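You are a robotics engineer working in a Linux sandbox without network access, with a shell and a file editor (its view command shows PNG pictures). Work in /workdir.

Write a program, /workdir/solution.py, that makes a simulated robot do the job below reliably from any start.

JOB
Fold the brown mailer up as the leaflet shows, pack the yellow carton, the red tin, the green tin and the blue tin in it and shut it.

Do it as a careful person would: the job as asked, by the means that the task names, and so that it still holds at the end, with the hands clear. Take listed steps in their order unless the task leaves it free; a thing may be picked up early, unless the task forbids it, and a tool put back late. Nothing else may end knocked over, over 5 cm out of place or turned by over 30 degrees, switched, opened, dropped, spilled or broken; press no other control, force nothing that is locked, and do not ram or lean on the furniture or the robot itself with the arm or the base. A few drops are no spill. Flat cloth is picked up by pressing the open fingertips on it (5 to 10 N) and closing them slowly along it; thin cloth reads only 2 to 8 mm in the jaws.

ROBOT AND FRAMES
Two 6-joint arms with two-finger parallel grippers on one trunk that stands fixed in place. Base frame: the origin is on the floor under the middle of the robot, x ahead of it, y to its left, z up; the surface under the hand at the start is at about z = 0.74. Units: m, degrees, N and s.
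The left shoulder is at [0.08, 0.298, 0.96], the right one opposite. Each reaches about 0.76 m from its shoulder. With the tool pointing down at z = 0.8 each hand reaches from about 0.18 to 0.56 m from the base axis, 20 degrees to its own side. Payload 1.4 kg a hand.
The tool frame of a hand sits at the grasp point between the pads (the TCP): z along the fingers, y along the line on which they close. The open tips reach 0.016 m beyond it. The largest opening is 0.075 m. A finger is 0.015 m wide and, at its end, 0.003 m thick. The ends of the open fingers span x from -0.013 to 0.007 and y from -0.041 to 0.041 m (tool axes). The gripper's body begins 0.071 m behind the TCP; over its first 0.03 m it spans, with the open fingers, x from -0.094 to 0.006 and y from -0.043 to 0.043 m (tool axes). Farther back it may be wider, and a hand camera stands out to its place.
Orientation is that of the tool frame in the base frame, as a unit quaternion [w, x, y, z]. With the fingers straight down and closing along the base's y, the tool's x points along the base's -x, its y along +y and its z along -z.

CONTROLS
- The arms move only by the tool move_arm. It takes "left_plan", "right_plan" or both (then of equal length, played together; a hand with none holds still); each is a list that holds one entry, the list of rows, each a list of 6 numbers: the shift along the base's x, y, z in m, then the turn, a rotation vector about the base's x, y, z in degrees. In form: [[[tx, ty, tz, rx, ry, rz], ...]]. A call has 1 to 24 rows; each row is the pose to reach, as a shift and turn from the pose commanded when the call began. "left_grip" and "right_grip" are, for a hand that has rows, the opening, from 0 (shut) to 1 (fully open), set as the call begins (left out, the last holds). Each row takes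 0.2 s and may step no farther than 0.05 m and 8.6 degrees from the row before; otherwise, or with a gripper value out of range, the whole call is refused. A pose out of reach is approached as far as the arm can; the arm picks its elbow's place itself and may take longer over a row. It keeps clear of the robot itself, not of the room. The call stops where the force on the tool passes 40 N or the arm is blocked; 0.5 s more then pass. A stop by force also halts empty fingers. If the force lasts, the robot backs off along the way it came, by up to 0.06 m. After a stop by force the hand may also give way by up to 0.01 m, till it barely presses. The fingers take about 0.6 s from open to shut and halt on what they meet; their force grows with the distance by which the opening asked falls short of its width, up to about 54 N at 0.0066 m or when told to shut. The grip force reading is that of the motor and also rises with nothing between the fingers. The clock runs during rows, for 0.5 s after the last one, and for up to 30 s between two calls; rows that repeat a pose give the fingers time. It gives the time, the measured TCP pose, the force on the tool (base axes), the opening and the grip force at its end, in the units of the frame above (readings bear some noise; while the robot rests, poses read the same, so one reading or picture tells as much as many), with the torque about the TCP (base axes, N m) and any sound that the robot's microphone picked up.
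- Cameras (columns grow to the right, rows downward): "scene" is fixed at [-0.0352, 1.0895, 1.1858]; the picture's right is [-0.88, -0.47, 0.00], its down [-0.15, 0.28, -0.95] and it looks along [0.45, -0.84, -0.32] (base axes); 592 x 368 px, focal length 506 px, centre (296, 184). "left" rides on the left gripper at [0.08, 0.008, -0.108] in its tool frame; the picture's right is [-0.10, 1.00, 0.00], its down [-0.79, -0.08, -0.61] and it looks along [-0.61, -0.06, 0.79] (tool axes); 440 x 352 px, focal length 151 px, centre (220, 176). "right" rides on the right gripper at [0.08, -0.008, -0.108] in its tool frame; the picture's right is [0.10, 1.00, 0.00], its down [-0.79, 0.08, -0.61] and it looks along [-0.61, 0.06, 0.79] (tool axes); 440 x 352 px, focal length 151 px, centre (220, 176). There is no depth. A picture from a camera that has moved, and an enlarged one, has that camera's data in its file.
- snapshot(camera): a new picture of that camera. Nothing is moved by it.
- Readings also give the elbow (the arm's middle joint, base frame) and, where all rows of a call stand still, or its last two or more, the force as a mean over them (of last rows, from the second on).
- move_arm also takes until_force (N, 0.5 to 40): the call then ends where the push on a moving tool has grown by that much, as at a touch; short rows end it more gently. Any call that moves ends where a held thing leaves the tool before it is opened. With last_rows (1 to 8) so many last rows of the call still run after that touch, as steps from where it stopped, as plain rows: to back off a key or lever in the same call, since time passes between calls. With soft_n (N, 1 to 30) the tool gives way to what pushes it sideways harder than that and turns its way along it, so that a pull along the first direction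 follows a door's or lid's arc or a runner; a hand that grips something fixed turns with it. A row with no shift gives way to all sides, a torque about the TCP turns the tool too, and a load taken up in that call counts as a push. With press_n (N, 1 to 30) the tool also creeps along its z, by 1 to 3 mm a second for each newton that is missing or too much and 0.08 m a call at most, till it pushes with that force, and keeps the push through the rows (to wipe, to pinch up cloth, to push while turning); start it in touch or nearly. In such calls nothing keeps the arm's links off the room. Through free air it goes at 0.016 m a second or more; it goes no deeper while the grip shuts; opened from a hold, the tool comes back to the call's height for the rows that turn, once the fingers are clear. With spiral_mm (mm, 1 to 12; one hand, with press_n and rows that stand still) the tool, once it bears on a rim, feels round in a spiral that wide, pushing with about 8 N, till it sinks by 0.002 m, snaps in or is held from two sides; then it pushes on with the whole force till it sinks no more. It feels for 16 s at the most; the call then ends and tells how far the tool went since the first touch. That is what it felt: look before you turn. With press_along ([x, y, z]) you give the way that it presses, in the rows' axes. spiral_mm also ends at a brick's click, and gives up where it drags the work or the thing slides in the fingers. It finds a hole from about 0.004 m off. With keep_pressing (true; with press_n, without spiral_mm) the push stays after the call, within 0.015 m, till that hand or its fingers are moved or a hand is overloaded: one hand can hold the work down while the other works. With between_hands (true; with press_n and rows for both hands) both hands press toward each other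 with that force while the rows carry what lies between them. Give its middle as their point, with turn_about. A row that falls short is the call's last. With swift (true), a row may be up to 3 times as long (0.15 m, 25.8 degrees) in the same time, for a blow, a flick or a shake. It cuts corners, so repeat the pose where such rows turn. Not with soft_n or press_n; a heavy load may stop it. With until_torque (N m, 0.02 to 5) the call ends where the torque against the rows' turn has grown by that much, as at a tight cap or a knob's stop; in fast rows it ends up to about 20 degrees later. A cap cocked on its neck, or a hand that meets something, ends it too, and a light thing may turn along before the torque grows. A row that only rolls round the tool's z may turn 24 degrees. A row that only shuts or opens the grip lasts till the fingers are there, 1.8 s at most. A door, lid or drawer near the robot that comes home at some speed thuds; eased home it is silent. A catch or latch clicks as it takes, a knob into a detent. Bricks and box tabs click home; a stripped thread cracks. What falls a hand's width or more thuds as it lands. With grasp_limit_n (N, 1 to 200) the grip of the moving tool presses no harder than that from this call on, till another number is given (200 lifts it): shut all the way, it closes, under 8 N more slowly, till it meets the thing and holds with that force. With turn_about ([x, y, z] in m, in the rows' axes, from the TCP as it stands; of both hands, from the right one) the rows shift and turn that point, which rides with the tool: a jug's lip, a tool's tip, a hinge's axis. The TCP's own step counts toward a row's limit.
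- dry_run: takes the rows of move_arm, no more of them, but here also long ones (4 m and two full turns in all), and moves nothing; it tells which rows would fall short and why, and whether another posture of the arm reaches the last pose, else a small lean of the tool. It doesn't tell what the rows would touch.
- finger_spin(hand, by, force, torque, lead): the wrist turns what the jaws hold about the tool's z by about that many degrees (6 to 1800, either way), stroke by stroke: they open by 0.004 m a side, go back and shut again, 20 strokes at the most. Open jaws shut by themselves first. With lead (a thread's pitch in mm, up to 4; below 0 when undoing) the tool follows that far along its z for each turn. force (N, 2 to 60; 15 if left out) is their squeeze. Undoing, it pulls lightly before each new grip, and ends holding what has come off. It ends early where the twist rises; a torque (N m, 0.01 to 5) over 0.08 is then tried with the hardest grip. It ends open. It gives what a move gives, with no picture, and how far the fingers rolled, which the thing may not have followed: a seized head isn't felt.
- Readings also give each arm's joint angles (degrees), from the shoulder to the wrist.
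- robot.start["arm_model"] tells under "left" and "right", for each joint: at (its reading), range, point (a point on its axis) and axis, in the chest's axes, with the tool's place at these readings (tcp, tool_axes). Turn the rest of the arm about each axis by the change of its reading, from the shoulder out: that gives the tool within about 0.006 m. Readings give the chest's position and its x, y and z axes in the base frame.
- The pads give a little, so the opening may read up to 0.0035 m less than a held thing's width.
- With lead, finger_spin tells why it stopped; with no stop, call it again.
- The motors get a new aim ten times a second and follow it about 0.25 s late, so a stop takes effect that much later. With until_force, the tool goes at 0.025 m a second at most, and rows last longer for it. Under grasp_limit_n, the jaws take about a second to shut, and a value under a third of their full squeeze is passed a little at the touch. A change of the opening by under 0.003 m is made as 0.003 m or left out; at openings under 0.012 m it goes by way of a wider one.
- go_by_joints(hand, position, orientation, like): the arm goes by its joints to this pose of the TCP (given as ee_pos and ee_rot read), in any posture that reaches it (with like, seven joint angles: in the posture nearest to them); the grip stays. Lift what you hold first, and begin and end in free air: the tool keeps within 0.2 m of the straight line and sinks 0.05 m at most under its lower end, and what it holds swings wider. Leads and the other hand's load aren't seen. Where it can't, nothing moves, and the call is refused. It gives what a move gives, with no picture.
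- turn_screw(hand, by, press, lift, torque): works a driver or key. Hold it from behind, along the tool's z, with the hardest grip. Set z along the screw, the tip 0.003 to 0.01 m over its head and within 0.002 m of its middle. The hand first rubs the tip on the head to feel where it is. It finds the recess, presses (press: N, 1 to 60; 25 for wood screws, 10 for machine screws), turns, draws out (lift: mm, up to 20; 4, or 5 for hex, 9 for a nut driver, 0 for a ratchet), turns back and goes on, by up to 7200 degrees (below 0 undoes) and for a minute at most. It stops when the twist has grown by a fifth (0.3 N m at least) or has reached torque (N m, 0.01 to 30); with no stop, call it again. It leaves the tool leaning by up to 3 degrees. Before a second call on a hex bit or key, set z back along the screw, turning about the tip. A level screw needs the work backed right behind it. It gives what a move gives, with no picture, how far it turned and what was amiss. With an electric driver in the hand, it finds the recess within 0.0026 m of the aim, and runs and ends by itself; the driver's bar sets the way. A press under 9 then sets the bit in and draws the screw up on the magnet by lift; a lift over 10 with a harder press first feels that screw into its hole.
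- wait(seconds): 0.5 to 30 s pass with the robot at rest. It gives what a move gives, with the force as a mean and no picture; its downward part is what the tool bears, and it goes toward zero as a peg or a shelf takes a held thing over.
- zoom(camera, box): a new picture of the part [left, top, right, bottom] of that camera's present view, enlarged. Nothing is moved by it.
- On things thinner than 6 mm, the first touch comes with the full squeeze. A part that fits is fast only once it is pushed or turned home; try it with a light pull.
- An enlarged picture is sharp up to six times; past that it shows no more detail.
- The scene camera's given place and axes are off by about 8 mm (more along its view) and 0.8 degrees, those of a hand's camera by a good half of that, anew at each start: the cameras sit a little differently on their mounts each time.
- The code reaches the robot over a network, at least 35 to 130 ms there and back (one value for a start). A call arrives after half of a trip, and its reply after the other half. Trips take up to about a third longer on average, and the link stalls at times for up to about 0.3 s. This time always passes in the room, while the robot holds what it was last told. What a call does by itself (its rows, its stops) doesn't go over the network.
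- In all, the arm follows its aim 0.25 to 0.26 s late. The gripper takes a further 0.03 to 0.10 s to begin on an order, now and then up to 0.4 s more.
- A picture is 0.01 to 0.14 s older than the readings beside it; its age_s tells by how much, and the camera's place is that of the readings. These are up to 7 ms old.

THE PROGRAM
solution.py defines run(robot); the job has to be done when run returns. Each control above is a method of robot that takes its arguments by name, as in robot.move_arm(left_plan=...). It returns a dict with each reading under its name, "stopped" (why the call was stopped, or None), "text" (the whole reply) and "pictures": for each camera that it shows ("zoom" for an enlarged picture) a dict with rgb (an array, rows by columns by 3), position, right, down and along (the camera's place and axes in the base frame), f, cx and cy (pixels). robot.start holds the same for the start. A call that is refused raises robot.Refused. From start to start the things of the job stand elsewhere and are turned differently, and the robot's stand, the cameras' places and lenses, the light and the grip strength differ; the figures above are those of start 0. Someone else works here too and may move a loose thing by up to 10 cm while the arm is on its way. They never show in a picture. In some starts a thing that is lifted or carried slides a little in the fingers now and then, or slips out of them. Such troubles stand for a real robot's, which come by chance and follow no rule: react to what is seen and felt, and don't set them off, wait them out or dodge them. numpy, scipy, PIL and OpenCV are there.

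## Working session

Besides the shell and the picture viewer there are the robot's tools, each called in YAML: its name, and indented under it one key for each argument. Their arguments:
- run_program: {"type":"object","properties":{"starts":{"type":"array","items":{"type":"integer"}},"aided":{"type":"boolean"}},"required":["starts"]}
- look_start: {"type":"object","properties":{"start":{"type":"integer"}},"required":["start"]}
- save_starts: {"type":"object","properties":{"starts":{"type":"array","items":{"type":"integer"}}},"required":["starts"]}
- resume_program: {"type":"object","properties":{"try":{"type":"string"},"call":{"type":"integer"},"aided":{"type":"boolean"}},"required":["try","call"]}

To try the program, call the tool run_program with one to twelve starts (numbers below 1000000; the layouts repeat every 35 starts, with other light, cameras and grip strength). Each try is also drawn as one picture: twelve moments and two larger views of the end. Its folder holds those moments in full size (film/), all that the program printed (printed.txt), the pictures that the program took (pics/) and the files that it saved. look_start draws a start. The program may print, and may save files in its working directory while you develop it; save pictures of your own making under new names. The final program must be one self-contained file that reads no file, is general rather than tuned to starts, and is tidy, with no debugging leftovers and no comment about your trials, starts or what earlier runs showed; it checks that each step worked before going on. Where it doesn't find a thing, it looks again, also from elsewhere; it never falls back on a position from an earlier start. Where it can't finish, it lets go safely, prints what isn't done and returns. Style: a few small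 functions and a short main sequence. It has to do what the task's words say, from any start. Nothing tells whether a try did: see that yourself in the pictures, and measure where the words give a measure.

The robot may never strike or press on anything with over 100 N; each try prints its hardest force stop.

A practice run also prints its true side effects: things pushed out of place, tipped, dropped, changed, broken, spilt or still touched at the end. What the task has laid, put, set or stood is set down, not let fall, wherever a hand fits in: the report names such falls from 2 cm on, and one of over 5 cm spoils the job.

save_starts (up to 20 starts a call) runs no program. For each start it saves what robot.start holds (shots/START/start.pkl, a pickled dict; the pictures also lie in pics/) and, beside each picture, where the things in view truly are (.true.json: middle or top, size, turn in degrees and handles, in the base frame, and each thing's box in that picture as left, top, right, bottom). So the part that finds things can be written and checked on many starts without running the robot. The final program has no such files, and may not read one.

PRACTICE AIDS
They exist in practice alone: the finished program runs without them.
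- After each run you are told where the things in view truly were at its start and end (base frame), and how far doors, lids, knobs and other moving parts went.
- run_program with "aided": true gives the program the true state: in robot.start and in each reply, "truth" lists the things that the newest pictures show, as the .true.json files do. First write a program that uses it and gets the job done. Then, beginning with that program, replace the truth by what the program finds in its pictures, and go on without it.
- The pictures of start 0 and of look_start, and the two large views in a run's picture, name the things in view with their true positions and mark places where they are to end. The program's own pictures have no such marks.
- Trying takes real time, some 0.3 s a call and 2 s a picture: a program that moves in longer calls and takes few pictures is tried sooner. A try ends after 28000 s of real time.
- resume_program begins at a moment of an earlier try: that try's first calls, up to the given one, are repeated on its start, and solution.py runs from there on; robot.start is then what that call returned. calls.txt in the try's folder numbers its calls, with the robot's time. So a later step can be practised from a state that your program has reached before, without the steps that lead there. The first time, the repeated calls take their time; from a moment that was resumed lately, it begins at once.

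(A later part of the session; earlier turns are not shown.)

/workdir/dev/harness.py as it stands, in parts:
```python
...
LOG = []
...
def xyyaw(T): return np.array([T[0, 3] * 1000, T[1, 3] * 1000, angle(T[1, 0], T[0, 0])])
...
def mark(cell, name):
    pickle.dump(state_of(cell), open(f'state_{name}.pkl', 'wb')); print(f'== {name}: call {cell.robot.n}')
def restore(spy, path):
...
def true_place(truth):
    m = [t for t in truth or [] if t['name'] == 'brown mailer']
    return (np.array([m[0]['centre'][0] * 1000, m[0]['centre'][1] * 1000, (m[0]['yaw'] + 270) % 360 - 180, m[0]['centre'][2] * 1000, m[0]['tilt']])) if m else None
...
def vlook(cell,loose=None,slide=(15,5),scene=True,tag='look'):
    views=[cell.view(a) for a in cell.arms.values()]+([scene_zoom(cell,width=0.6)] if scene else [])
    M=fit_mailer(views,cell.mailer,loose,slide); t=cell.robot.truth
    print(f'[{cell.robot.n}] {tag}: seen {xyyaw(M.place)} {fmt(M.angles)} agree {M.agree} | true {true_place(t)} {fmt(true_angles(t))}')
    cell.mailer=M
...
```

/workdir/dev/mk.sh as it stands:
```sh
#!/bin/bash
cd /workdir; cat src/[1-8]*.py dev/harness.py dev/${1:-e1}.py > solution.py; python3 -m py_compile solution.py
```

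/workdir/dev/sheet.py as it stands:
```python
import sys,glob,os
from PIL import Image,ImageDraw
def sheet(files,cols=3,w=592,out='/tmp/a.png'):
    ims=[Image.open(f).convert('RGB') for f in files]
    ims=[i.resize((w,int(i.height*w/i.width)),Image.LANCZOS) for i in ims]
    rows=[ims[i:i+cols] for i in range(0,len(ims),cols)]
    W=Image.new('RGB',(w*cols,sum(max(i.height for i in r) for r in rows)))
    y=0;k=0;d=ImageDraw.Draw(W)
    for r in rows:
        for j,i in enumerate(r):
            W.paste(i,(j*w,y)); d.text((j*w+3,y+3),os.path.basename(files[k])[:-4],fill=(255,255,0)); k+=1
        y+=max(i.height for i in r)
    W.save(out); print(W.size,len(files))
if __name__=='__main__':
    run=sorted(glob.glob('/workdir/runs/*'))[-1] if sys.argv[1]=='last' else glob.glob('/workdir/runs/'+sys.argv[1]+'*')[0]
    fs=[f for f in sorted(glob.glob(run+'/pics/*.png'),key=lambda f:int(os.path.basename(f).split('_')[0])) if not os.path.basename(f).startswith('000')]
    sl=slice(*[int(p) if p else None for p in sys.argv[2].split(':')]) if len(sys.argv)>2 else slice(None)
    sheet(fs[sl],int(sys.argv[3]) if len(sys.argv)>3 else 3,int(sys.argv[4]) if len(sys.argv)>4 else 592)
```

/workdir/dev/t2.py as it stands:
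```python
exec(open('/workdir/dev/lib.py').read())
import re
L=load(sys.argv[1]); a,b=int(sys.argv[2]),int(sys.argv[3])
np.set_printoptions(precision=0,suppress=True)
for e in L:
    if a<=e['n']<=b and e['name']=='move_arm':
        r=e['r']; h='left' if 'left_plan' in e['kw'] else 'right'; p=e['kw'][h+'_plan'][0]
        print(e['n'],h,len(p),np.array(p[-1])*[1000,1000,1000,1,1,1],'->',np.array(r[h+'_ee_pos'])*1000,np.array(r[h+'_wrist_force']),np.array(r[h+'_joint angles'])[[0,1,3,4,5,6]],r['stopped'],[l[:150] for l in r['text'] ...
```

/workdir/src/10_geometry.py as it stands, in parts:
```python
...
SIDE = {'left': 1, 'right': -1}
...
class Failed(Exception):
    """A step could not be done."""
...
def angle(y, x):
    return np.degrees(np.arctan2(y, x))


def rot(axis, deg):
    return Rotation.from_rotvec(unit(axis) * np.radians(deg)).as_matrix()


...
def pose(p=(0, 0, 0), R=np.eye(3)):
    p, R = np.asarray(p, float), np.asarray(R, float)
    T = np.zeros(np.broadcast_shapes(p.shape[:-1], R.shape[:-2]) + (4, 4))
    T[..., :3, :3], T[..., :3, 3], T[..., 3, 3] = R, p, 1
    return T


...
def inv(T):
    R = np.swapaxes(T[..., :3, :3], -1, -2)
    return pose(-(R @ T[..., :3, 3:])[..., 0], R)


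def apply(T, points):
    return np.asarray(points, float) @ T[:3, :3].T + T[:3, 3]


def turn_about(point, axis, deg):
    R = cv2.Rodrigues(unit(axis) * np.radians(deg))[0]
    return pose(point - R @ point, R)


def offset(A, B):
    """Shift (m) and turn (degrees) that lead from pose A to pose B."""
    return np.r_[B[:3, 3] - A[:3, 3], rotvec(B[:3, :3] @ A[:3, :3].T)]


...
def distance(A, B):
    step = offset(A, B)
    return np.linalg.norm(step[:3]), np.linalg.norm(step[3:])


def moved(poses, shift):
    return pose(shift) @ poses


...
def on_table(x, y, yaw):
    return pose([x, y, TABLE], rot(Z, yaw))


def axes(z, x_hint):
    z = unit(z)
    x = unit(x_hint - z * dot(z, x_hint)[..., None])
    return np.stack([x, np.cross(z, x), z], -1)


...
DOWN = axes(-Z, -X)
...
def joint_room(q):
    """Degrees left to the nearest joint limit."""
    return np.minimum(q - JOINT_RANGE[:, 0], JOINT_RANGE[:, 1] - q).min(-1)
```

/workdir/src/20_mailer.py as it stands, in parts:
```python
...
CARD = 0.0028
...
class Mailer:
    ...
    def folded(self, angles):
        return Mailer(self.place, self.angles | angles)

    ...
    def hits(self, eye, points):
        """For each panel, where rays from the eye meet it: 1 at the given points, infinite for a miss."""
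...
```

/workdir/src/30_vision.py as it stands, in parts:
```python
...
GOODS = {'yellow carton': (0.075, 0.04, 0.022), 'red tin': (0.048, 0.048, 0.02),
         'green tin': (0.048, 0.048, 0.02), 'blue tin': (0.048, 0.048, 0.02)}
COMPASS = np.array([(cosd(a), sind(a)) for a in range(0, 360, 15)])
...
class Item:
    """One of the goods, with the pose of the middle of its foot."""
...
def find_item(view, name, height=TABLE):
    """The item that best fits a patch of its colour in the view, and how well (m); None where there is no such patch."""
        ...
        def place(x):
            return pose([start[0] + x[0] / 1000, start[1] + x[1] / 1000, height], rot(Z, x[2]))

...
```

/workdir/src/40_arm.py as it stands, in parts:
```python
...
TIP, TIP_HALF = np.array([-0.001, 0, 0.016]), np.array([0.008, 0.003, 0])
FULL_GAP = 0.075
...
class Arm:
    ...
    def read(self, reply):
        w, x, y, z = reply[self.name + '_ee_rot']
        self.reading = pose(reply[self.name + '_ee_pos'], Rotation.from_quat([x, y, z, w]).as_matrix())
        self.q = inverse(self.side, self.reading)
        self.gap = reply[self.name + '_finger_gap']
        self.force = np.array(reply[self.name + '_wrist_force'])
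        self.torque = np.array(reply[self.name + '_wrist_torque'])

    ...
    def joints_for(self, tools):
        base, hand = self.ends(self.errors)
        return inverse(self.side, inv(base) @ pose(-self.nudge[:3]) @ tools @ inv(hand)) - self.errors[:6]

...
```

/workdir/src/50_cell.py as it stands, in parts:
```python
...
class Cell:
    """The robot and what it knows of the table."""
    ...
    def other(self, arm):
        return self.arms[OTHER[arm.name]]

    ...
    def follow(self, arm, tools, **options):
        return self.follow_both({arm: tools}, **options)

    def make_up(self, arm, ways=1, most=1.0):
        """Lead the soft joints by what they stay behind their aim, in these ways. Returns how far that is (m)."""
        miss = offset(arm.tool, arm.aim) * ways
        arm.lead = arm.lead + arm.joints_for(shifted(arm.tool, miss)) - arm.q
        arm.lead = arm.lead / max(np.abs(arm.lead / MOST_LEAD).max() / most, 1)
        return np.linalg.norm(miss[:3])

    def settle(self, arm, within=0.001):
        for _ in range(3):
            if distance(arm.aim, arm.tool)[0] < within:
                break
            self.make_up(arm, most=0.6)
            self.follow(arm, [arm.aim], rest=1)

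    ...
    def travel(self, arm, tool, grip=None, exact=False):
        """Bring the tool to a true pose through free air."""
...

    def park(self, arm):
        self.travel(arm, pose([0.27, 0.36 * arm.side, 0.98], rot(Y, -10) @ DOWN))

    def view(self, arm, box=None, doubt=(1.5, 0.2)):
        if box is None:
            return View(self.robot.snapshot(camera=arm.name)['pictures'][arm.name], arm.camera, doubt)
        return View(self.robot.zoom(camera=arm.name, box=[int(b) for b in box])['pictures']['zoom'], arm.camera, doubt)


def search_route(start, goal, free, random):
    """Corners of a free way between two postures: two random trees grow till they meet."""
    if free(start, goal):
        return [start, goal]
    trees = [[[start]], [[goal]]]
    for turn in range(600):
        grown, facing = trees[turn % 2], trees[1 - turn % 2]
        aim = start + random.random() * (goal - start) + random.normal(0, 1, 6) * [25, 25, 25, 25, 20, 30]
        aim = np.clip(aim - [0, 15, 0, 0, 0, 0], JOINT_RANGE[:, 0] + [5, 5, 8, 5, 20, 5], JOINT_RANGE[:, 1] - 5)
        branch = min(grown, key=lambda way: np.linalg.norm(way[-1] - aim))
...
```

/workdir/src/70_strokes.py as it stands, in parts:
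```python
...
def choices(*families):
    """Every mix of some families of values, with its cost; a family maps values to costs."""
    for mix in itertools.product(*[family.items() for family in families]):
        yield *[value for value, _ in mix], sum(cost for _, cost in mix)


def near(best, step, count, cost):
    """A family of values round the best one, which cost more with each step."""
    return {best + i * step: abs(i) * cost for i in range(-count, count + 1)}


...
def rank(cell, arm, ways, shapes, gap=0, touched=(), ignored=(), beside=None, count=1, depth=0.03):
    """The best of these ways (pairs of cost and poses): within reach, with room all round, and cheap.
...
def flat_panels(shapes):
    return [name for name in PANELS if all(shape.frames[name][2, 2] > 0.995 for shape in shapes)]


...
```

```bash
cd /workdir && head -36 runs/066*/printed.txt | cut -c1-170
```

```text
[676] look: seen [381.8 -61.8  -3. ] front=88 back=88 LFE=87 LBE=84 LO=90 LT=90 LI=90 RFE=86 RBE=85 RW=-2 RI=16 agree 858 | true [386. -60.  -3. 741.   0.] LT=90 LFE=90 L
      all true: LT=90 LFE=90 LO=90 front=88 back=88 RFE=83 RBE=86 LI=89
   [-12.4 104.7  15.5 -12.4  96.1  15.5] [-3.   2.3  9.2] [ 1.8 -0.8  0. ] 8.6
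[686] held: [384. -61.  -3. 741.   0.] LO=90 LI=90 LFE=90 LT=90 front=88 back=88 RFE=83 RBE=86
[689] look: seen [380.4 -62.4  -3.5] front=88 back=88 LFE=86 LBE=83 LO=90 LT=90 LI=89 RFE=86 RBE=85 RW=-2 RI=16 agree 618 | true [384. -61.  -3. 741.   0.] LO=90 LI=90 LF
      all true: LO=90 LI=90 LFE=90 LT=90 front=88 back=88 RFE=83 RBE=86
== held: call 689
6.794113858957116
   [ -28.5 -221.8   28.3  -28.5 -221.8   28.3] [ 1.4 -0.5 -3.4] [-0.3  0.8  9.3] 0.0
[697] raise: [384. -61.  -3. 742.   0.] LO=90 LI=90 LFE=90 LT=90 RI=23 RT=2 RO=4 front=88 back=88
   [ -28.8 -202.3   56.   -28.8 -202.3   56. ] [ 3.6 -5.4 -4.4] [ 0.8 -0.3  8.7] 0.0
[699] raise: [384. -61.  -3. 742.   0.] LO=90 LI=90 LFE=90 LT=90 RI=34 RT=6 RO=12 front=88 RFE=83 back=88
   [ -29.2 -171.8   76.6  -29.2 -171.8   76.6] [ 1.7 -3.7 -1.7] [ 0.2 -0.3  9.1] 0.0
[701] raise: [384. -61.  -3. 742.   0.] LO=90 LI=90 LFE=90 RI=47 LT=90 RT=12 RO=25 RFE=83 front=88 RBE=86
   [ -28.7 -139.4   82.1  -28.7 -139.4   82.1] [ 3.1 -2.8 -0.9] [0.3 0.1 9.3] 0.0
[703] raise: [384. -61.  -3. 742.   0.] LO=90 LI=90 LFE=90 RI=33 LT=90 RT=6 RO=58 RFE=86 RBE=86 RW=-2
   [ -29.8 -117.3   79.5  -29.8 -117.3   79.5] [ 0.8 -2.2 -1.1] [-0.1  0.6  9.5] 0.0
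[705] raise: [384. -61.  -3. 742.   0.] LO=90 LI=90 LFE=90 RI=27 LT=90 RT=4 RFE=88 RO=77 RBE=88 RW=-2
   [-29.3 -99.4  79.7 -29.3 -99.4  79.7] [ 2.1 -3.8 -0.9] [0.3 1.  8.5] 0.0
[707] raise: [384. -61.  -3. 741.   0.] LO=90 LI=90 LFE=90 RT=4 RI=26 LT=90 RFE=90 RO=90 RBE=90 RW=-2
   [-29.9 -95.9  77.5 -29.9 -95.9  77.5] [ 2.5 -4.8  7.7] [-0.2  0.2  9.1] 0.0
[709] raise: [384. -61.  -3. 741.   0.] LO=90 LI=90 LFE=90 RT=15 LT=90 RI=39 RFE=90 RO=90 RBE=90 RW=-2
   [-29.9 -92.6  71.6 -29.9 -92.6  71.6] [-1.  -2.8 12.4] [0.1 0.5 8. ] 0.0
[711] raise: [384. -61.  -3. 741.   0.] LO=90 LI=90 LFE=90 RT=50 LT=90 RI=37 RFE=90 RO=90 RBE=90 RW=-2
   [-30.3 -94.1  64.9 -30.3 -94.1  64.9] [ 1.7 -0.4 13.2] [ 1.2 -0.2  8.6] 0.0
[713] raise: [384. -61.  -3. 741.   0.] LO=90 LI=90 LFE=90 RT=84 LT=90 RFE=89 RI=38 RO=86 RBE=89 front=88
   [-30.6 -92.5  62.  -30.6 -92.5  62. ] [ 0.9  1.9 11.9] [-0.1  0.5  9. ] 0.0
[715] raise: [384. -61.  -3. 741.   0.] LO=90 LI=90 LFE=90 RT=85 LT=90 RFE=89 RI=43 RO=87 RBE=89 front=88
[720] look: seen [380.  -62.3  -3.5] front=87 back=87 LFE=86 LBE=83 LO=90 LT=91 LI=90 RFE=83 RBE=86 RW=-2 RO=48 RT=47 RI=25 agree 553 | true [384. -61.  -3. 741.   0.] LO
      all true: LO=90 LI=90 LFE=90 RT=49 LT=90 RFE=85 RI=24 RO=48 RBE=89 front=88 RW=-2
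== raised: call 720
-0.5690180254460362 [75.  67.7 58.2 59.2 55.9 49.5 43.7 36.6 28.5  9.7]
   [ -28.1  -84.4   85.9  -25.  -138.1   45.4] [-1.  -0.9  2.5] [-0.2 -1.6  9.5] 67.3
[727] roll: [384. -61.  -3. 741.   0.] LO=90 LI=90 LFE=90 RT=62 RI=27 LT=90 RFE=87 RO=66 RBE=87 RW=-2
   [ -28.   -69.4   80.4  -25.3 -116.7   45.7] [-0.3 -1.7  1.7] [ 0.1 -0.2  9.3] 58.7
[729] roll: [384. -61.  -3. 741.   0.] LO=90 LI=90 LFE=90 RT=65 RI=29 LT=90 RFE=88 RO=74 RBE=88 RW=-2
```

```bash
cd /workdir && cat > src/75_goods.py <<'E'


# ---------------------------------------------------------------- moving the goods

PAD = np.array([-0.001, 0, 0.008])
PACKED = {'yellow carton': (0.004, -0.05), 'red tin': (-0.02, 0.0), 'green tin': (0.029, 0.027), 'blue tin': (-0.02, 0.055)}


def grasp(item, pitch, roll):
    """The tool's pose on an item, in the item's axes."""
    R = rot(X, roll) @ rot(Y, pitch) @ DOWN
    lowest = np.abs(R[2]) @ [TIP_HALF[0], item.size[1] / 2 + 0.009, TIP[2] - PAD[2]]
    return pose(max(lowest + 0.003, 0.011) * Z - R @ PAD, R)


def grasp_ways(cell, arm, item, hold, places, gap):
    """The best way down to the item at one of these places (pairs of cost and pose), however it may be turned there."""
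    spins = pose(R=[rot(Z, spin) for spin in range(0, 360, 15 if item.round else 180)])
    ways = [(cost, [moved(tool, rise * Z) for rise in (0.075, 0.04, 0)]) for cost, place in places for tool in place @ spins @ hold]
    return rank(cell, arm, ways, [cell.mailer] * 3, gap, ignored=flat_panels([cell.mailer]))


def plan_move(cell, item, targets, arms):
    """The best hold on an item, with the strokes that take it and that put it at one of the targets."""
    plans = []
    for pitch, roll, cost in sorted(choices(near(0, 12, 3, 1), near(0, 7, 2, 3)), key=lambda choice: choice[-1]):
        if plans and max(plan[0] for plan in plans) > 22 - cost:
            break
        hold = grasp(item, pitch, roll)
        for arm in arms:
            for take in grasp_ways(cell, arm, item, hold, [(0, item.place)], item.size[1] + 0.02):
                plans += [(take.score + put.score - cost, hold, take, put)
                          for put in grasp_ways(cell, arm, item, hold, targets, item.size[1] + 0.006)]
    if not plans:
        raise Failed(f'no way to move the {item.name}')
    return max(plans, key=lambda plan: plan[0])[1:]
E
cat > dev/t.py <<'E'
exec(open('/workdir/dev/lib.py').read())
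exec(open('/workdir/dev/harness.py').read())
class S: pass
cell=restore(S(),'/workdir/runs/066_start14/state_sides.pkl')
orig=dict(cell.items)
for lay in ([(4,-50),(-20,0),(29,27),(-20,55)],[(4,-50),(29,0),(-20,27),(29,55)],[(4,-50),(-20,55),(29,27),(-20,0)],[(4,-50),(29,27),(-20,55),(-20,0)],[(4,-46),(27,28),(-19,56),(-19,3)],[(4,-46),(27,56),(27,3),(-19,28)]):
  print(lay)
  cell.items={}
  for name,(u,v) in zip(GOODS,lay):
    item=orig[name]; t0=time.time(); tgt=cell.mailer.place@pose([u/1000,v/1000,CARD]); out=[]
    for arm in cell.arms.values():
        res=[]
        for pitch, roll, cost in choices(near(0, 12, 3, 1), near(0, 7, 2, 3)):
            for put in grasp_ways(cell,arm,item,grasp(item,pitch,roll),[(0,tgt)],item.size[1]+0.006): res.append((round(put.score-cost,1),round(put.score,1),pitch,roll))
        out.append(max(res) if res else None)
    print('  ',name,[o and tuple(map(float,o)) for o in out],round(time.time()-t0,1))
    cell.items[name]=Item(name,tgt)
E
python3 dev/t.py
```

```text
[(4, -50), (-20, 0), (29, 27), (-20, 55)]
   yellow carton [(3.3, 9.3, -36.0, -7.0), (3.3, 9.3, -36.0, -7.0)] 0.1
   red tin [(1.6, 2.6, -12.0, 0.0), (1.6, 2.6, -12.0, 0.0)] 0.5
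   green tin [(-5.2, 1.8, -12.0, 14.0), (-4.5, 2.5, -12.0, -14.0)] 0.3
   blue tin [(0.4, 0.4, 0.0, 0.0), (-0.8, 0.2, -12.0, 0.0)] 0.5
[(4, -50), (29, 0), (-20, 27), (29, 55)]
   yellow carton [(3.3, 9.3, -36.0, -7.0), (3.3, 9.3, -36.0, -7.0)] 0.1
   red tin [(-2.5, 3.5, 0.0, 14.0), (-2.5, 3.5, 0.0, -14.0)] 0.3
   green tin [(10.0, 12.0, -24.0, 0.0), (10.0, 12.0, -24.0, 0.0)] 0.5
   blue tin [(-3.3, 0.7, 12.0, 7.0), (-6.1, 1.9, -24.0, -14.0)] 0.3
[(4, -50), (-20, 55), (29, 27), (-20, 0)]
   yellow carton [(3.3, 9.3, -36.0, -7.0), (3.3, 9.3, -36.0, -7.0)] 0.1
   red tin [(1.8, 8.8, -12.0, 14.0), (1.8, 8.8, -12.0, 14.0)] 0.5
   green tin [(-2.5, 3.5, 0.0, 14.0), (-4.8, 2.2, -12.0, -14.0)] 0.3
   blue tin [(0.6, 1.6, -12.0, 0.0), (0.6, 1.6, -12.0, 0.0)] 0.5
[(4, -50), (29, 27), (-20, 55), (-20, 0)]
   yellow carton [(3.3, 9.3, -36.0, -7.0), (3.3, 9.3, -36.0, -7.0)] 0.1
   red tin [(-2.5, 3.5, 0.0, 14.0), (-3.7, 3.3, -12.0, -14.0)] 0.3
   green tin [(1.8, 8.8, -12.0, 14.0), (1.8, 8.8, -12.0, 14.0)] 0.5
   blue tin [(0.6, 1.6, -12.0, 0.0), (0.6, 1.6, -12.0, 0.0)] 0.5
[(4, -46), (27, 28), (-19, 56), (-19, 3)]
   yellow carton [(6.0, 12.0, -36.0, -7.0), (6.0, 12.0, -36.0, -7.0)] 0.1
   red tin [(-0.5, 5.5, 0.0, 14.0), (-1.7, 5.3, -12.0, -14.0)] 0.3
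   green tin [(0.8, 7.8, -12.0, 14.0), (0.8, 7.8, -12.0, 14.0)] 0.5
   blue tin [(-0.2, 1.8, -24.0, 0.0), (0.3, 1.3, -12.0, 0.0)] 0.5
[(4, -46), (27, 56), (27, 3), (-19, 28)]
   yellow carton [(6.0, 12.0, -36.0, -7.0), (6.0, 12.0, -36.0, -7.0)] 0.1
   red tin [(-0.5, 5.5, 0.0, 14.0), (-3.1, 4.9, -24.0, -14.0)] 0.3
   green tin [(-0.5, 5.5, 0.0, 14.0), (-0.8, 5.2, 0.0, -14.0)] 0.3
   blue tin [(7.9, 9.9, -24.0, 0.0), (7.9, 9.9, -24.0, 0.0)] 0.5
```

```bash
cd /workdir && sed -i 's/return pose(max(lowest + 0.003, 0.011) \* Z - R @ PAD, R)/return pose(max(lowest + 0.004, 0.015) * Z - R @ PAD, R)/' src/75_goods.py && cat > dev/t.py <<'E'
exec(open('/workdir/dev/lib.py').read())
exec(open('/workdir/dev/harness.py').read())
class S: pass
cell=restore(S(),'/workdir/runs/066_start14/state_sides.pkl')
orig=dict(cell.items)
for lay in ([(4,-48),(28,54),(28,2),(-19,28)],[(4,-48),(-20,54),(-20,2),(27,28)],[(4,-48),(28,3),(-24,3),(2,50)],[(4,-48),(4,52),(29,3),(-22,3)],[(4,-48),(27,50),(-22,36),(14,-1)],[(4,-48),(26,54),(26,1),(-21,28)]):
  print(lay)
  cell.items={}
  for name,(u,v) in zip(GOODS,lay):
    item=orig[name]; t0=time.time(); tgt=cell.mailer.place@pose([u/1000,v/1000,CARD]); out=[]
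    for arm in cell.arms.values():
        res=[]
        for pitch, roll, cost in choices({-48:2,-42:1.5,-34:1,-24:0.5,-12:0,0:0,12:0,24:1}, near(0, 7, 2, 2)):
            for put in grasp_ways(cell,arm,item,grasp(item,pitch,roll),[(0,tgt)],item.size[1]+0.006): res.append((round(put.score-cost,1),round(put.score,1),pitch,roll,round(angle(*put.tools[0][[1,0],0])%360)))
        out.append(max(res) if res else None)
    print('  ',name,[o and tuple(map(float,o)) for o in out],round(time.time()-t0,1))
    cell.items[name]=Item(name,tgt)
E
python3 dev/t.py
```

```text
[(4, -48), (28, 54), (28, 2), (-19, 28)]
   yellow carton [(9.0, 12.0, -34.0, -7.0, 181.0), (9.0, 12.0, -34.0, -7.0, 181.0)] 0.2
   red tin [(3.9, 7.9, -48.0, 7.0, 184.0), (3.9, 7.9, -48.0, 7.0, 184.0)] 0.4
   green tin [(0.5, 4.5, 0.0, 14.0, 87.0), (0.5, 4.5, 0.0, -14.0, 267.0)] 0.4
   blue tin [(11.1, 11.6, -24.0, 0.0, 177.0), (11.1, 11.6, -24.0, 0.0, 177.0)] 0.7
[(4, -48), (-20, 54), (-20, 2), (27, 28)]
   yellow carton [(9.0, 12.0, -34.0, -7.0, 181.0), (9.0, 12.0, -34.0, -7.0, 181.0)] 0.2
   red tin [(5.5, 10.0, -24.0, 14.0, 186.0), (5.8, 9.8, -12.0, 14.0, 174.0)] 0.6
   green tin [(1.9, 1.9, -12.0, 0.0, 117.0), (2.8, 2.8, 0.0, 0.0, 252.0)] 0.7
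   blue tin [(5.6, 7.1, -42.0, 0.0, 177.0), (5.6, 7.1, -42.0, 0.0, 177.0)] 0.4
[(4, -48), (28, 3), (-24, 3), (2, 50)]
   yellow carton [(9.0, 12.0, -34.0, -7.0, 181.0), (9.0, 12.0, -34.0, -7.0, 181.0)] 0.2
   red tin [(0.5, 4.5, 0.0, 14.0, 87.0), (0.5, 4.5, 0.0, -14.0, 267.0)] 0.4
   green tin [(1.8, 1.8, -12.0, 0.0, 222.0), (1.8, 1.8, -12.0, 0.0, 222.0)] 0.7
   blue tin [(9.1, 11.6, -24.0, 7.0, 84.0), (9.5, 12.0, -24.0, -7.0, 270.0)] 0.6
[(4, -48), (4, 52), (29, 3), (-22, 3)]
   yellow carton [(9.0, 12.0, -34.0, -7.0, 181.0), (9.0, 12.0, -34.0, -7.0, 181.0)] 0.2
   red tin [(9.8, 11.8, -12.0, 7.0, 70.0), (9.5, 12.0, -24.0, -7.0, 270.0)] 0.6
   green tin [(-0.5, 3.5, 0.0, 14.0, 87.0), (-0.5, 3.5, 0.0, -14.0, 267.0)] 0.4
   blue tin [(1.0, 1.0, -12.0, 0.0, 222.0), (1.0, 1.0, -12.0, 0.0, 222.0)] 0.7
[(4, -48), (27, 50), (-22, 36), (14, -1)]
   yellow carton [(9.0, 12.0, -34.0, -7.0, 181.0), (9.0, 12.0, -34.0, -7.0, 181.0)] 0.2
   red tin [(5.4, 10.9, -42.0, 14.0, 164.0), (5.4, 10.9, -42.0, 14.0, 164.0)] 0.4
   green tin [(11.5, 12.0, -24.0, 0.0, 177.0), (12.0, 12.0, -12.0, 0.0, 177.0)] 0.7
   blue tin [(5.4, 8.4, -34.0, 7.0, 97.0), (3.7, 8.2, -24.0, -14.0, 288.0)] 0.5
[(4, -48), (26, 54), (26, 1), (-21, 28)]
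   yellow carton [(9.0, 12.0, -34.0, -7.0, 181.0), (9.0, 12.0, -34.0, -7.0, 181.0)] 0.2
   red tin [(5.8, 9.8, -48.0, 7.0, 184.0), (5.8, 9.8, -48.0, 7.0, 184.0)] 0.5
   green tin [(2.5, 6.5, 0.0, 14.0, 87.0), (2.5, 6.5, 0.0, -14.0, 267.0)] 0.5
   blue tin [(11.0, 11.5, -24.0, 0.0, 177.0), (11.0, 11.5, -24.0, 0.0, 177.0)] 0.7
```

```bash
cd /workdir && cat > dev/t.py <<'E'
exec(open('/workdir/dev/lib.py').read())
exec(open('/workdir/dev/harness.py').read())
class S: pass
cell=restore(S(),'/workdir/runs/066_start14/state_sides.pkl')
cell.mailer=cell.mailer.folded({'left top':90,'right top':90,'left inner':90,'right inner':90})
orig=dict(cell.items); arm=cell.arms['right']
def ev(lay,verbose=False):
    P=np.array(lay,float); t=P[1:]
    gaps=[np.linalg.norm(t[i]-t[j])-48 for i in range(3) for j in range(i)]+[np.linalg.norm(np.maximum(np.abs(p-P[0])-[37.5,20],0))-24 for p in t]
    if min(gaps)<6.5 or t[:,0].max()>30 or t[:,0].min()<-22 or t[:,1].max()>55 or P[0,1]<-56 or abs(P[0,0]-4)>12: return -99
    cell.items={}; sc=[]
    for name,(u,v) in zip(GOODS,lay):
        item=orig[name]; tgt=cell.mailer.place@pose([u/1000,v/1000,CARD]); res=[(-9,)]
        for pitch, roll, cost in choices({-42:1.5,-33:1,-24:0.5,-12:0,0:0}, near(0, 7, 2, 1.5)):
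            for put in grasp_ways(cell,arm,item,grasp(item,pitch,roll),[(0,tgt)],item.size[1]+0.006): res.append((round(float(put.score-cost),1),round(float(put.score),1),pitch,roll,round(angle(*put.tools[0][[1,0],0])%360)))
        sc.append(max(res)); cell.items[name]=Item(name,tgt)
    if verbose: print(lay.tolist(),sc,np.round(gaps,1))
    return min(s[0] for s in sc)+0.1*sum(s[0] for s in sc)
rng=np.random.default_rng(int(sys.argv[1])); cur=np.array(eval(sys.argv[2])); s=ev(cur,True); t0=time.time()
while time.time()-t0<150:
    n=cur+rng.integers(-3,4,(4,2))*(rng.random((4,1))<0.5); m=ev(n)
    if m>s: cur,s=n,m
ev(cur,True)
E
(OMP_NUM_THREADS=1 python3 dev/t.py 1 "[(4,-54),(29,54),(-22,34),(16,-2.5+0)]" &  OMP_NUM_THREADS=1 python3 dev/t.py 2 "[(4,-54),(-21,54),(29,30),(-14,-2)]"; wait)
```

```text
[[2, -56], [-22, 52], [29, 31], [-13, -5]] [(6.8, 10.8, -33, -14, 186), (9.0, 12.0, -12, 14, 174), (7.6, 9.1, -42, 0, 177), (6.3, 6.3, -12, 0, 252)] [ 7.2  9.7  7.3 64.  43.   7. ]
[[1.0, -55.0], [30.0, 53.0], [-22.0, 35.0], [16.0, -4.5]] [(7.8, 11.8, -33, -14, 186), (3.4, 7.9, -42, 14, 164), (12.0, 12.0, -12, 0, 177), (7.4, 10.9, -24, -14, 288)] [ 7.  11.2  6.8 64.  46.   6.5]
```

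```bash
cd /workdir && cat > src/75_goods.py <<'E'


# ---------------------------------------------------------------- moving the goods

PAD = np.array([-0.001, 0, 0.008])
PACKED = {'yellow carton': (0.002, -0.056), 'red tin': (-0.022, 0.052), 'green tin': (0.029, 0.031), 'blue tin': (-0.013, -0.005)}


def locate(cell, name, first=None):
    """Find an item in a hand's picture; failing that, look from other places."""
    arms = sorted(cell.arms.values(), key=lambda arm: arm is not first)
    for arm, lookout in [(arm, None) for arm in arms] + [(arm, at) for at in LOOKOUTS for arm in arms]:
        if lookout is not None:
            cell.park(cell.other(arm))
            cell.travel(arm, pose(lookout * [1, arm.side, 1], rot(Y, 20) @ DOWN), FULL_GAP)
        item, miss = find_item(cell.view(arm), name)
        if miss < 0.004:
            cell.items[name] = item
            return item
    raise Failed(f'the {name} is nowhere to be seen')


def grasp_ways(cell, arm, item, hold, places, gap, rolls=(0,)):
    """The best way down to the item at one of these places (pairs of cost and pose), however it may be turned there."""
    spins, ways = pose(R=[rot(Z, spin) for spin in range(0, 360, 15 if item.round else 180)]), []
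    for roll in rolls:
        tipped = turn_about(-np.sign(roll) * item.size[1] / 2 * Y, X, roll) @ hold
        ways += [(cost + abs(roll) / 4, [moved(tool, rise * Z) for rise in (0.075, 0.04, 0)])
                 for cost, place in places for tool in place @ spins @ tipped]
    return rank(cell, arm, ways, [cell.mailer] * 3, gap, ignored=flat_panels([cell.mailer]))


def plan_move(cell, name, targets):
    """The strokes that take an item and that put it at one of the targets."""
    item, plans = cell.items.pop(name), []
    for pitch, cost in {0: 0, -12: 0.2, -24: 0.5, -33: 1, -42: 1.5, 12: 1, 24: 2}.items():
        R = rot(Y, pitch) @ DOWN
        hold = pose(0.014 * Z - R @ PAD, R)
        for arm in cell.arms.values():
            if not plans or max(plan[0] for plan in plans) < 23.5 - cost:
                plans += [(take.score + put.score - cost, take, put)
                          for take in grasp_ways(cell, arm, item, hold, [(0, item.place)], item.size[1] + 0.02)
                          for put in grasp_ways(cell, arm, item, hold, targets, item.size[1] + 0.006, (0, -7, 7, -14, 14))]
    cell.items[name] = item
    if not plans:
        raise Failed(f'no way to move the {name}')
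    return max(plans, key=lambda plan: plan[0])[1:]


def lower(cell, arm, tool):
    """Come straight down to a pose. Tells whether the hand got there."""
    cell.follow(arm, [moved(tool, 0.026 * Z)], pace=0.012, rest=1)
    cell.settle(arm)
    why = cell.follow(arm, [moved(tool, 0.006 * Z)], pace=0.006, rest=1)
    if why or distance(arm.tool, arm.aim)[0] > 0.007:
        return False
    cell.make_up(arm, most=0.5)
    return not cell.follow(arm, [tool], pace=0.004, rest=1)


def take_item(cell, name, targets):
    """Grasp an item where it now lies and lift it. Returns the stroke that puts it down, or None if that failed."""
    take, put = plan_move(cell, name, targets)
    arm, planned = take.arm, cell.items[name]
    cell.park(cell.other(arm))
    cell.travel(arm, take.tools[0], planned.size[1] + 0.022)
    cell.follow(arm, take.tools[1:2], pace=0.012, rest=1)
    item = locate(cell, name, arm)
    turn = 0 if item.round else (distance_on_table(planned.place, item.place)[1] + 90) % 180 - 90
    print('  seen', name, arm.name, take.score, put.score, xyyaw(planned.place), xyyaw(item.place))
    if distance(planned.place, item.place)[0] > 0.012 or abs(turn) > 10:
        return None
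    tool = pose(item.place[:3, 3], rot(Z, turn)) @ moved(take.tools[2], -planned.place[:3, 3])
    cell.follow(arm, [moved(tool, 0.04 * Z)])
    if lower(cell, arm, tool):
        cell.follow(arm, [tool], grip=0, rest=5, grasp_limit_n=20)
        print('  gap', arm.gap, offset(tool, arm.tool) * 1000)
        if holds(arm, item):
            del cell.items[name]
            arm.load = np.array([[*apply(inv(tool) @ item.place, item.size * [x, 0, 0.5]), 0.022] for x in (-0.25, 0.25)])
            cell.follow(arm, [moved(tool, 0.075 * Z)], pace=0.012)
            return put
    release(cell, arm, item)
    return None


def holds(arm, item):
    return abs(arm.gap - item.size[1] + 0.001) < 0.004


def release(cell, arm, item):
    cell.follow(arm, [arm.aim], grip=item.size[1] + 0.007, rest=3, grasp_limit_n=200)
    arm.load = np.zeros((0, 4))
    cell.follow(arm, [moved(arm.aim, 0.075 * Z)], pace=0.012)


def move_item(cell, name, targets):
    """Bring an item to one of the targets, and see that it got there."""
    for _ in range(8):
        item = cell.items[name]
        put = take_item(cell, name, targets)
        if put:
            cell.travel(put.arm, put.tools[0])
            print('  lower', holds(put.arm, item) and lower(cell, put.arm, moved(put.tools[2], -0.001 * Z)), put.arm.force)
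            release(cell, put.arm, item)
            item = locate(cell, name, put.arm)
            print('  put', min(distance(item.place, place)[0] for _, place in targets))
            if min(distance(item.place, place)[0] for _, place in targets) < 0.012:
                return
    raise Failed(f'the {name} could not be put in its place')
E
python3 - <<'E'
s=open('/workdir/src/10_geometry.py').read()
s=s.replace('''def moved(poses, shift):''','''def distance_on_table(A, B):
    step = offset(A, B)
    return np.hypot(*step[:2]), step[5]


def moved(poses, shift):''')
open('/workdir/src/10_geometry.py','w').write(s)
s=open('/workdir/src/75_goods.py').read()
s=s.replace("PACKED =","LOOKOUTS = np.array([(0.32, 0.1, 1.0), (0.3, 0.5, 1.0), (0.45, 0.25, 1.0)])\nPACKED =")
open('/workdir/src/75_goods.py','w').write(s)
E
cat > dev/e15.py <<'E'
def experiment(spy):
    cell = restore(spy,'/workdir/runs/066_start14/state_sides.pkl')
    cell.mailer=cell.mailer.folded({f'{s} {p}':90 for s in SIDE for p in ('outer','top','inner','front ear','back ear')})
    for name,(u,v) in PACKED.items():
        move_item(cell,name,[(0,cell.mailer.place@pose([u,v,CARD]))])
        vlook(cell,{'lid':3,'back':1},slide=(5,2))
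        print({t['name']:np.round(apply(inv(on_table(*true_place(spy.truth)[:2]/1000,true_place(spy.truth)[2])),t['centre'])*1000) for e in LOG[-3:] for t in e['r']['truth'] if t['name'] in GOODS})
    mark(cell,'packed')
E
dev/mk.sh e15
```

```text
(no output)
```

resume_program:
  try: "066_start14"
  call: 763
  aided: true

```text
start 14: the program ran to its end; ended at 1215 s after 25 calls; force stops 0; side effects: none; picture: runs/067_start14/film.png
truly, at the start (base frame, m): brown mailer middle [0.372, 0.043, 0.741], turned -92.0 degrees; yellow carton middle [0.529, -0.175, 0.751], turned -54.0 degrees; brown mailer inside top [0.376, 0.043, 0.743], turned -92.0 degrees; red tin middle [0.313, 0.359, 0.75], turned 120.0 degrees; green tin middle [0.526, 0.245, 0.75], turned -123.0 degrees; blue tin middle [0.27, -0.25, 0.75], turned -76.0 degrees; brown mailer right front ear middle [0.272, -0.082, 0.741], turned to -0.0 degrees (shut 90.0, open 0.0); brown mailer right outer wall middle [0.367, -0.093, 0.741], turned to 0.0 degrees (shut 90.0, open 0.0); brown mailer front wall middle [0.276, 0.047, 0.741], turned to 0.0 degrees (shut 90.0, open 0.0); brown mailer right wall top middle [0.365, -0.129, 0.741], turned to 0.0 degrees (shut 90.0, open 0.0); brown mailer right inner wall middle [0.364, -0.164, 0.741], turned to 0.0 degrees (shut 90.0, open 0.0); brown mailer left front ear middle [0.282, 0.175, 0.741], turned to -0.0 degrees (shut 90.0, open 0.0); brown mailer left outer wall middle [0.378, 0.179, 0.741], turned to 0.0 degrees (shut 90.0, open 0.0); brown mailer left wall top middle [0.379, 0.215, 0.741], turned to 0.0 degrees (shut 90.0, open 0.0); brown mailer right back ear middle [0.462, -0.089, 0.741], turned to 0.0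 degrees (shut 90.0, open 0.0); brown mailer left inner wall middle [0.381, 0.25, 0.741], turned to 0.0 degrees (shut 90.0, open 0.0)
truly, at the end (base frame, m): brown mailer middle [0.385, -0.06, 0.741], turned -93.0 degrees; yellow carton middle [0.379, -0.118, 0.754], turned -4.0 degrees; brown mailer inside top [0.389, -0.06, 0.743], turned -93.0 degrees; red tin middle [0.313, 0.359, 0.75], turned 120.0 degrees; green tin middle [0.422, 0.448, 0.75], turned 90.0 degrees; blue tin middle [0.305, -0.603, 0.75], turned 32.0 degrees; brown mailer right wall top middle [0.38, -0.16, 0.807], turned to 85.1 degrees (shut 90.0, open 0.0); brown mailer right inner wall middle [0.38, -0.156, 0.775], turned to 94.3 degrees (shut 90.0, open 0.0); brown mailer right outer wall middle [0.38, -0.163, 0.774], turned to 89.6 degrees (shut 90.0, open 0.0); brown mailer right front ear middle [0.344, -0.158, 0.773], turned to 89.6 degrees (shut 90.0, open 0.0); brown mailer right back ear middle [0.416, -0.162, 0.773], turned to 89.6 degrees (shut 90.0, open 0.0); brown mailer lid middle [0.453, -0.063, 0.869], turned to -1.4 degrees (shut 90.0, open 0.0); brown mailer right lid wing middle [0.448, -0.179, 0.87], turned to -1.9 degrees (shut 90.0, open 0.0); brown mailer front wall middle [0.321, -0.056, 0.774], turned to 89.1 degrees (shut 90.0, open 0.0); brown mailer back wall middle [0.45, -0.063, 0.774], turned to 88.9 degrees (shut 90.0, open 0.0); brown mailer tuck flap middle [0.457, -0.063, 0.96], turned to 0.1 degrees (shut 90.0, open 0.0)
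truly, parts that move: brown mailer right front ear turns from 90 (shut) to 0 (open) degrees: -0 at the start, -0 to 90.1 on the way, 89.6 at the end; brown mailer right outer wall turns from 90 (shut) to 0 (open) degrees: 0 at the start, 0 to 90.4 on the way, 89.6 at the end; brown mailer front wall turns from 90 (shut) to 0 (open) degrees: 0 at the start, 0 to 89.1 on the way, 89.1 at the end; brown mailer right wall top turns from 90 (shut) to 0 (open) degrees: 0 at the start, 0 to 85.1 on the way, 85.1 at the end; brown mailer right inner wall turns from 90 (shut) to 0 (open) degrees: 0 at the start, 0 to 101.3 on the way, 94.3 at the end; brown mailer left front ear turns from 90 (shut) to 0 (open) degrees: -0 at the start, -0 to 89.9 on the way, 89.6 at the end; brown mailer left outer wall turns from 90 (shut) to 0 (open) degrees: 0 at the start, 0 to 90.3 on the way, 89.6 at the end; brown mailer left wall top turns from 90 (shut) to 0 (open) degrees: 0 at the start, 0 to 90.2 on the way, 89.2 at the end
  seen yellow carton right 12.0 8.5 [ 423. -599.    0.] [ 426.1 -598.9   -1.3]
  gap 0.0392 [  -1.2   -6.7    1.7 -631.6  690.4 -302.4]
  lower True [-2.8 -3.9  2.8]
  put 0.01640434833180158
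Traceback (most recent call last):
  File "solution.py", line 1173, in move_item
    put = take_item(cell, name, targets)
  File "solution.py", line 1135, in take_item
    take, put = plan_move(cell, name, targets)
                ~~~~~~~~~^^^^^^^^^^^^^^^^^^^^^
  File "solution.py", line 1118, in plan_move
    raise Failed(f'no way to move the {name}')
<run_path>.Failed: no way to move the yellow carton
```

```bash
cd /workdir && cat >> dev/harness.py <<'E'
_play=Cell.play
def play_traced(self,postures,grip=None,**o):
    import sys
    why=_play(self,postures,grip,**o); f=sys._getframe(1); names=[]
    while f and len(names)<7:
        if f.f_code.co_name not in ('follow','follow_both','play_traced','play','<lambda>','<genexpr>','<listcomp>'): names.append(f.f_code.co_name)
        f=f.f_back
    with open('trace.txt','a') as t:
        for a in postures:
            tip=apply(inv(self.mailer.place),a.tip)*1000 if self.mailer else a.tip
            t.write(f'{self.robot.n} {a.name[0]} n{len(postures[a])} tip{tip} miss{offset(a.aim,a.tool)[:3]*1000} F{a.force} gap {a.gap*1000:.1f} lead{a.lead} {"<".join(names[:3])} {why or ""}\n')
    return why
Cell.play=play_traced
E
python3 dev/t2.py 067 763 790 | cut -c1-200;  python3 dev/sheet.py 067 : 2 600
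```

```text
764 left 15 [-100.  322.  133.    0.   11.    3.] -> [274. 361. 979.] [ 0. -1. -1.] [-16. -11. 113.  67.  87. -12.] None 
765 right 24 [ 137. -317.   68.   -5.  -25.   10.] -> [ 494. -476.  913.] [-2.  2.  1.] [-25.  22.  99.  24.  75. -29.] None 
766 right 6 [ -72. -132.  -83.    3.    6.   -7.] -> [ 420. -608.  831.] [-3.  3.  0.] [-44.  36.  94.  26.  69. -41.] None 
767 right 4 [ -0.   0. -35.  -0.   0.   0.] -> [ 419. -607.  797.] [-0.  0.  2.] [-44.  40.  96.  20.  69. -41.] None 
769 right 1 [ 3.  0.  0.  0. -0. -1.] -> [ 422. -606.  796.] [-1.  0.  2.] [-44.  40.  96.  19.  69. -40.] None 
770 right 3 [ -0.   0. -14.  -0.   0.   0.] -> [ 422. -607.  782.] [-0.  1.  3.] [-44.  42.  96.  17.  69. -40.] None 
771 right 2 [ 1.  1.  1. -0. -0.  0.] -> [ 423. -604.  780.] [ 4. -4. -1.] [-44.  42.  97.  16.  70. -40.] None 
772 right 2 [ 0. -0.  1. -0. -0.  0.] -> [ 423. -605.  781.] [ 2. -1. -2.] [-44.  42.  97.  16.  70. -40.] None 
773 right 2 [ 0.  0.  0. -0. -0.  0.] -> [ 424. -604.  781.] [ 2. -3. -2.] [-44.  42.  97.  16.  70. -40.] None 
774 right 5 [ -0.   0. -20.  -0.   0.   0.] -> [ 424. -604.  764.] [-0. -0.  2.] [-44.  44.  98.  13.  70. -40.] None 
775 right 3 [-0. -0. -7.  0.  0. -0.] -> [ 423. -605.  761.] [-4.  2. 11.] [-44.  44.  98.  12.  70. -40.] None 
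776 right 6 [ 0.  0.  0. -0.  0.  0.] -> [ 426. -610.  760.] [-5.  4.  8.] [-44.  44.  98.  11.  70. -40.] None 
777 right 7 [ 0. -0. 75.  0. -0. -0.] -> [ 423. -608.  828.] [ 1.  1. -4.] [-44.  37.  94.  24.  70. -40.] None 
778 right 24 [-45. 562. 204.   7.  -1.  25.] -> [ 378.  -43. 1034.] [-1. -1. -2.] [39.  8. 87. 50. 94. 14.] None 
779 right 15 [  -3.  -65. -191.  -17.   -2.  -27.] -> [ 376. -107.  844.] [1. 1. 1.] [ 41.  21. 114.  27. 120.  34.] None 
780 right 6 [ -0.   1. -50.   0.   0.   0.] -> [ 377. -106.  794.] [-0. -0.  1.] [ 41.  28. 118.  17. 120.  35.] None 
781 right 2 [ 2.  1.  2. -0. -1.  0.] -> [ 378. -106.  794.] [-1. -0.  1.] [ 41.  28. 118.  16. 121.  35.] None 
782 right 2 [ 1.  1.  1.  0. -0.  0.] -> [ 378. -104.  796.] [-1. -2. -0.] [ 42.  28. 118.  16. 121.  35.] None 
783 right 2 [ 1. -0.  1. -0. -0.  0.] -> [ 378. -106.  794.] [ 3.  4. -1.] [ 41.  28. 119.  15. 121.  34.] None 
784 right 5 [  0.   0. -20.   0.   0.   0.] -> [ 379. -104.  777.] [-0. -0.  2.] [ 42.  31. 119.  11. 121.  34.] None 
785 right 3 [-0.  0. -7.  0.  0. -0.] -> [ 378. -105.  769.] [-3. -4.  3.] [ 42.  32. 119.  11. 121.  34.] None 
786 right 4 [-0.  0.  0.  0.  0. -0.] -> [ 378. -107.  770.] [-0. -0.  2.] [ 42.  32. 119.  11. 122.  34.] None 
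787 right 7 [ 0. -2. 76. -0. -0. -0.] -> [ 380. -109.  843.] [-1. -1. -3.] [ 41.  21. 115.  25. 122.  34.] None 
(1200, 960) 3
```

View /tmp/a.png

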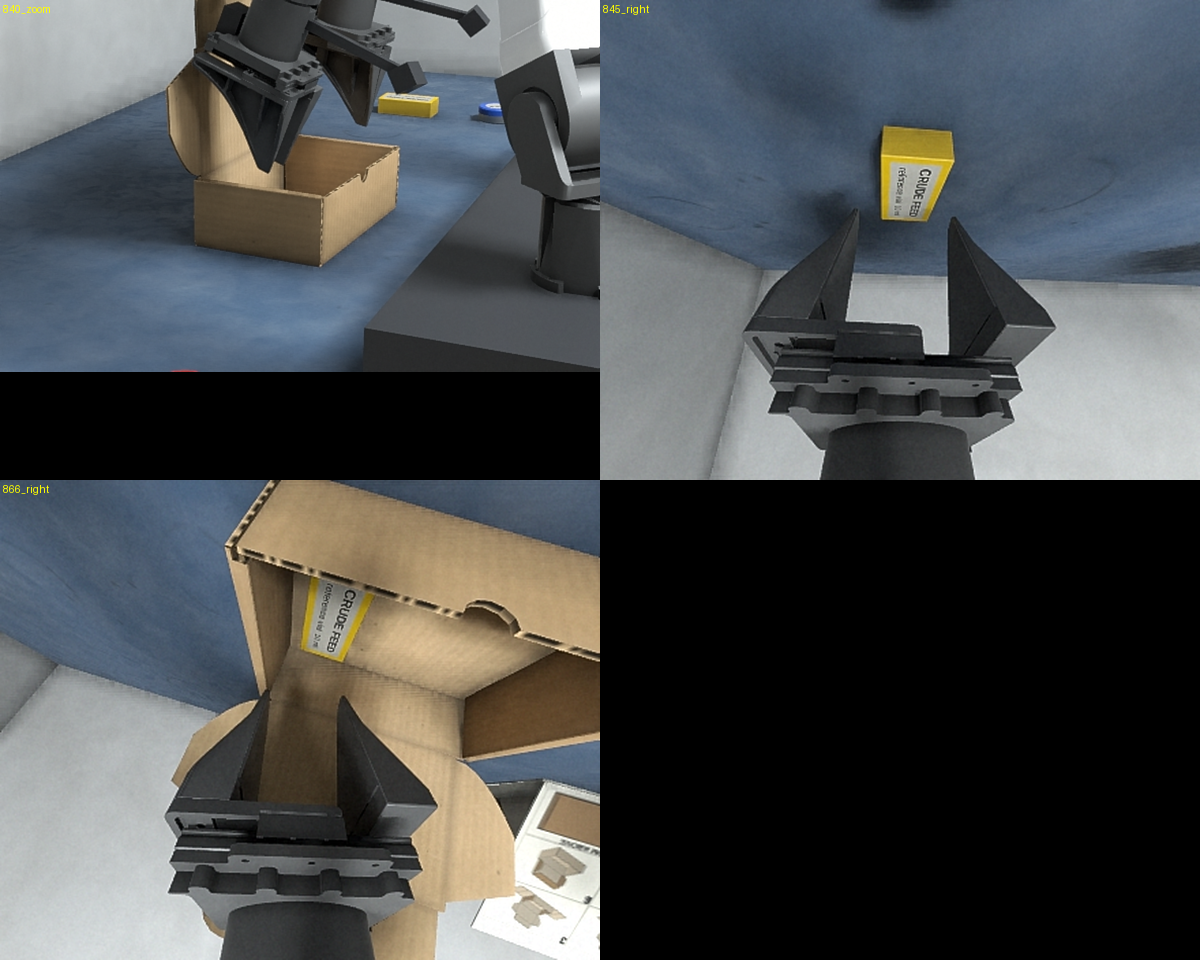

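```bash
cd /workdir && python3 - <<'E'
s=open('src/50_cell.py').read()
s=s.replace('''    def park(self, arm):
        self.travel(arm, pose([0.27, 0.36 * arm.side, 0.98], rot(Y, -10) @ DOWN))
''','''    def park(self, arm):
        tool = pose([0.27, 0.36 * arm.side, 0.98], rot(Y, -10) @ DOWN)
        if distance(arm.tool, tool)[0] > 0.02:
            self.travel(arm, tool)

    def look_at(self, arm, points):
        """Bring a hand's camera to a near place from which the mailer hides none of these points."""
        draw = self.random.uniform
        R = Rotation.from_euler('xyz', draw([-30, -35, -130], [30, 25, 130], (3000, 3)), degrees=True).as_matrix() @ DOWN
        eyes = points.mean(0) + draw([-0.1, -0.1, 0.16], [0.1, 0.1, 0.28], (3000, 3))
        tools = pose(eyes - R @ arm.eye[:3, 3], R)
        joints, (right, down, ahead, _) = arm.joints_for(tools), np.moveaxis(inv(tools @ arm.eye) @ np.insert(points, 3, 1, 1).T, 1, 0)
        good = ((np.abs(right) < 1.2 * ahead) & (down > -ahead) & (down < -0.1 * ahead)).all(1) & (joint_room(joints) > 8)
        for i in sorted(np.flatnonzero(good), key=lambda i: np.linalg.norm(joints[i] - arm.q)):
            if (self.mailer.hits(eyes[i], points) > 1).all() and self.gaps(arm, joints[i:i + 1])[0] > 0.02:
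                return self.travel(arm, tools[i])
        return None
''')
open('src/50_cell.py','w').write(s)
s=open('src/75_goods.py').read()
s=s.replace("hold = pose(0.014 * Z - R @ PAD, R)","hold = pose((0.014 + abs(pitch) / 18000) * Z - R @ PAD, R)")
s=s.replace('''            item = locate(cell, name, put.arm)
''','''            cell.look_at(put.arm, apply(put.tools[2], PAD) + np.c_[0.036 * COMPASS, np.zeros(len(COMPASS))])
            item = locate(cell, name, put.arm)
''')
open('src/75_goods.py','w').write(s)
E
dev/mk.sh e15
```

```text
(no output)
```

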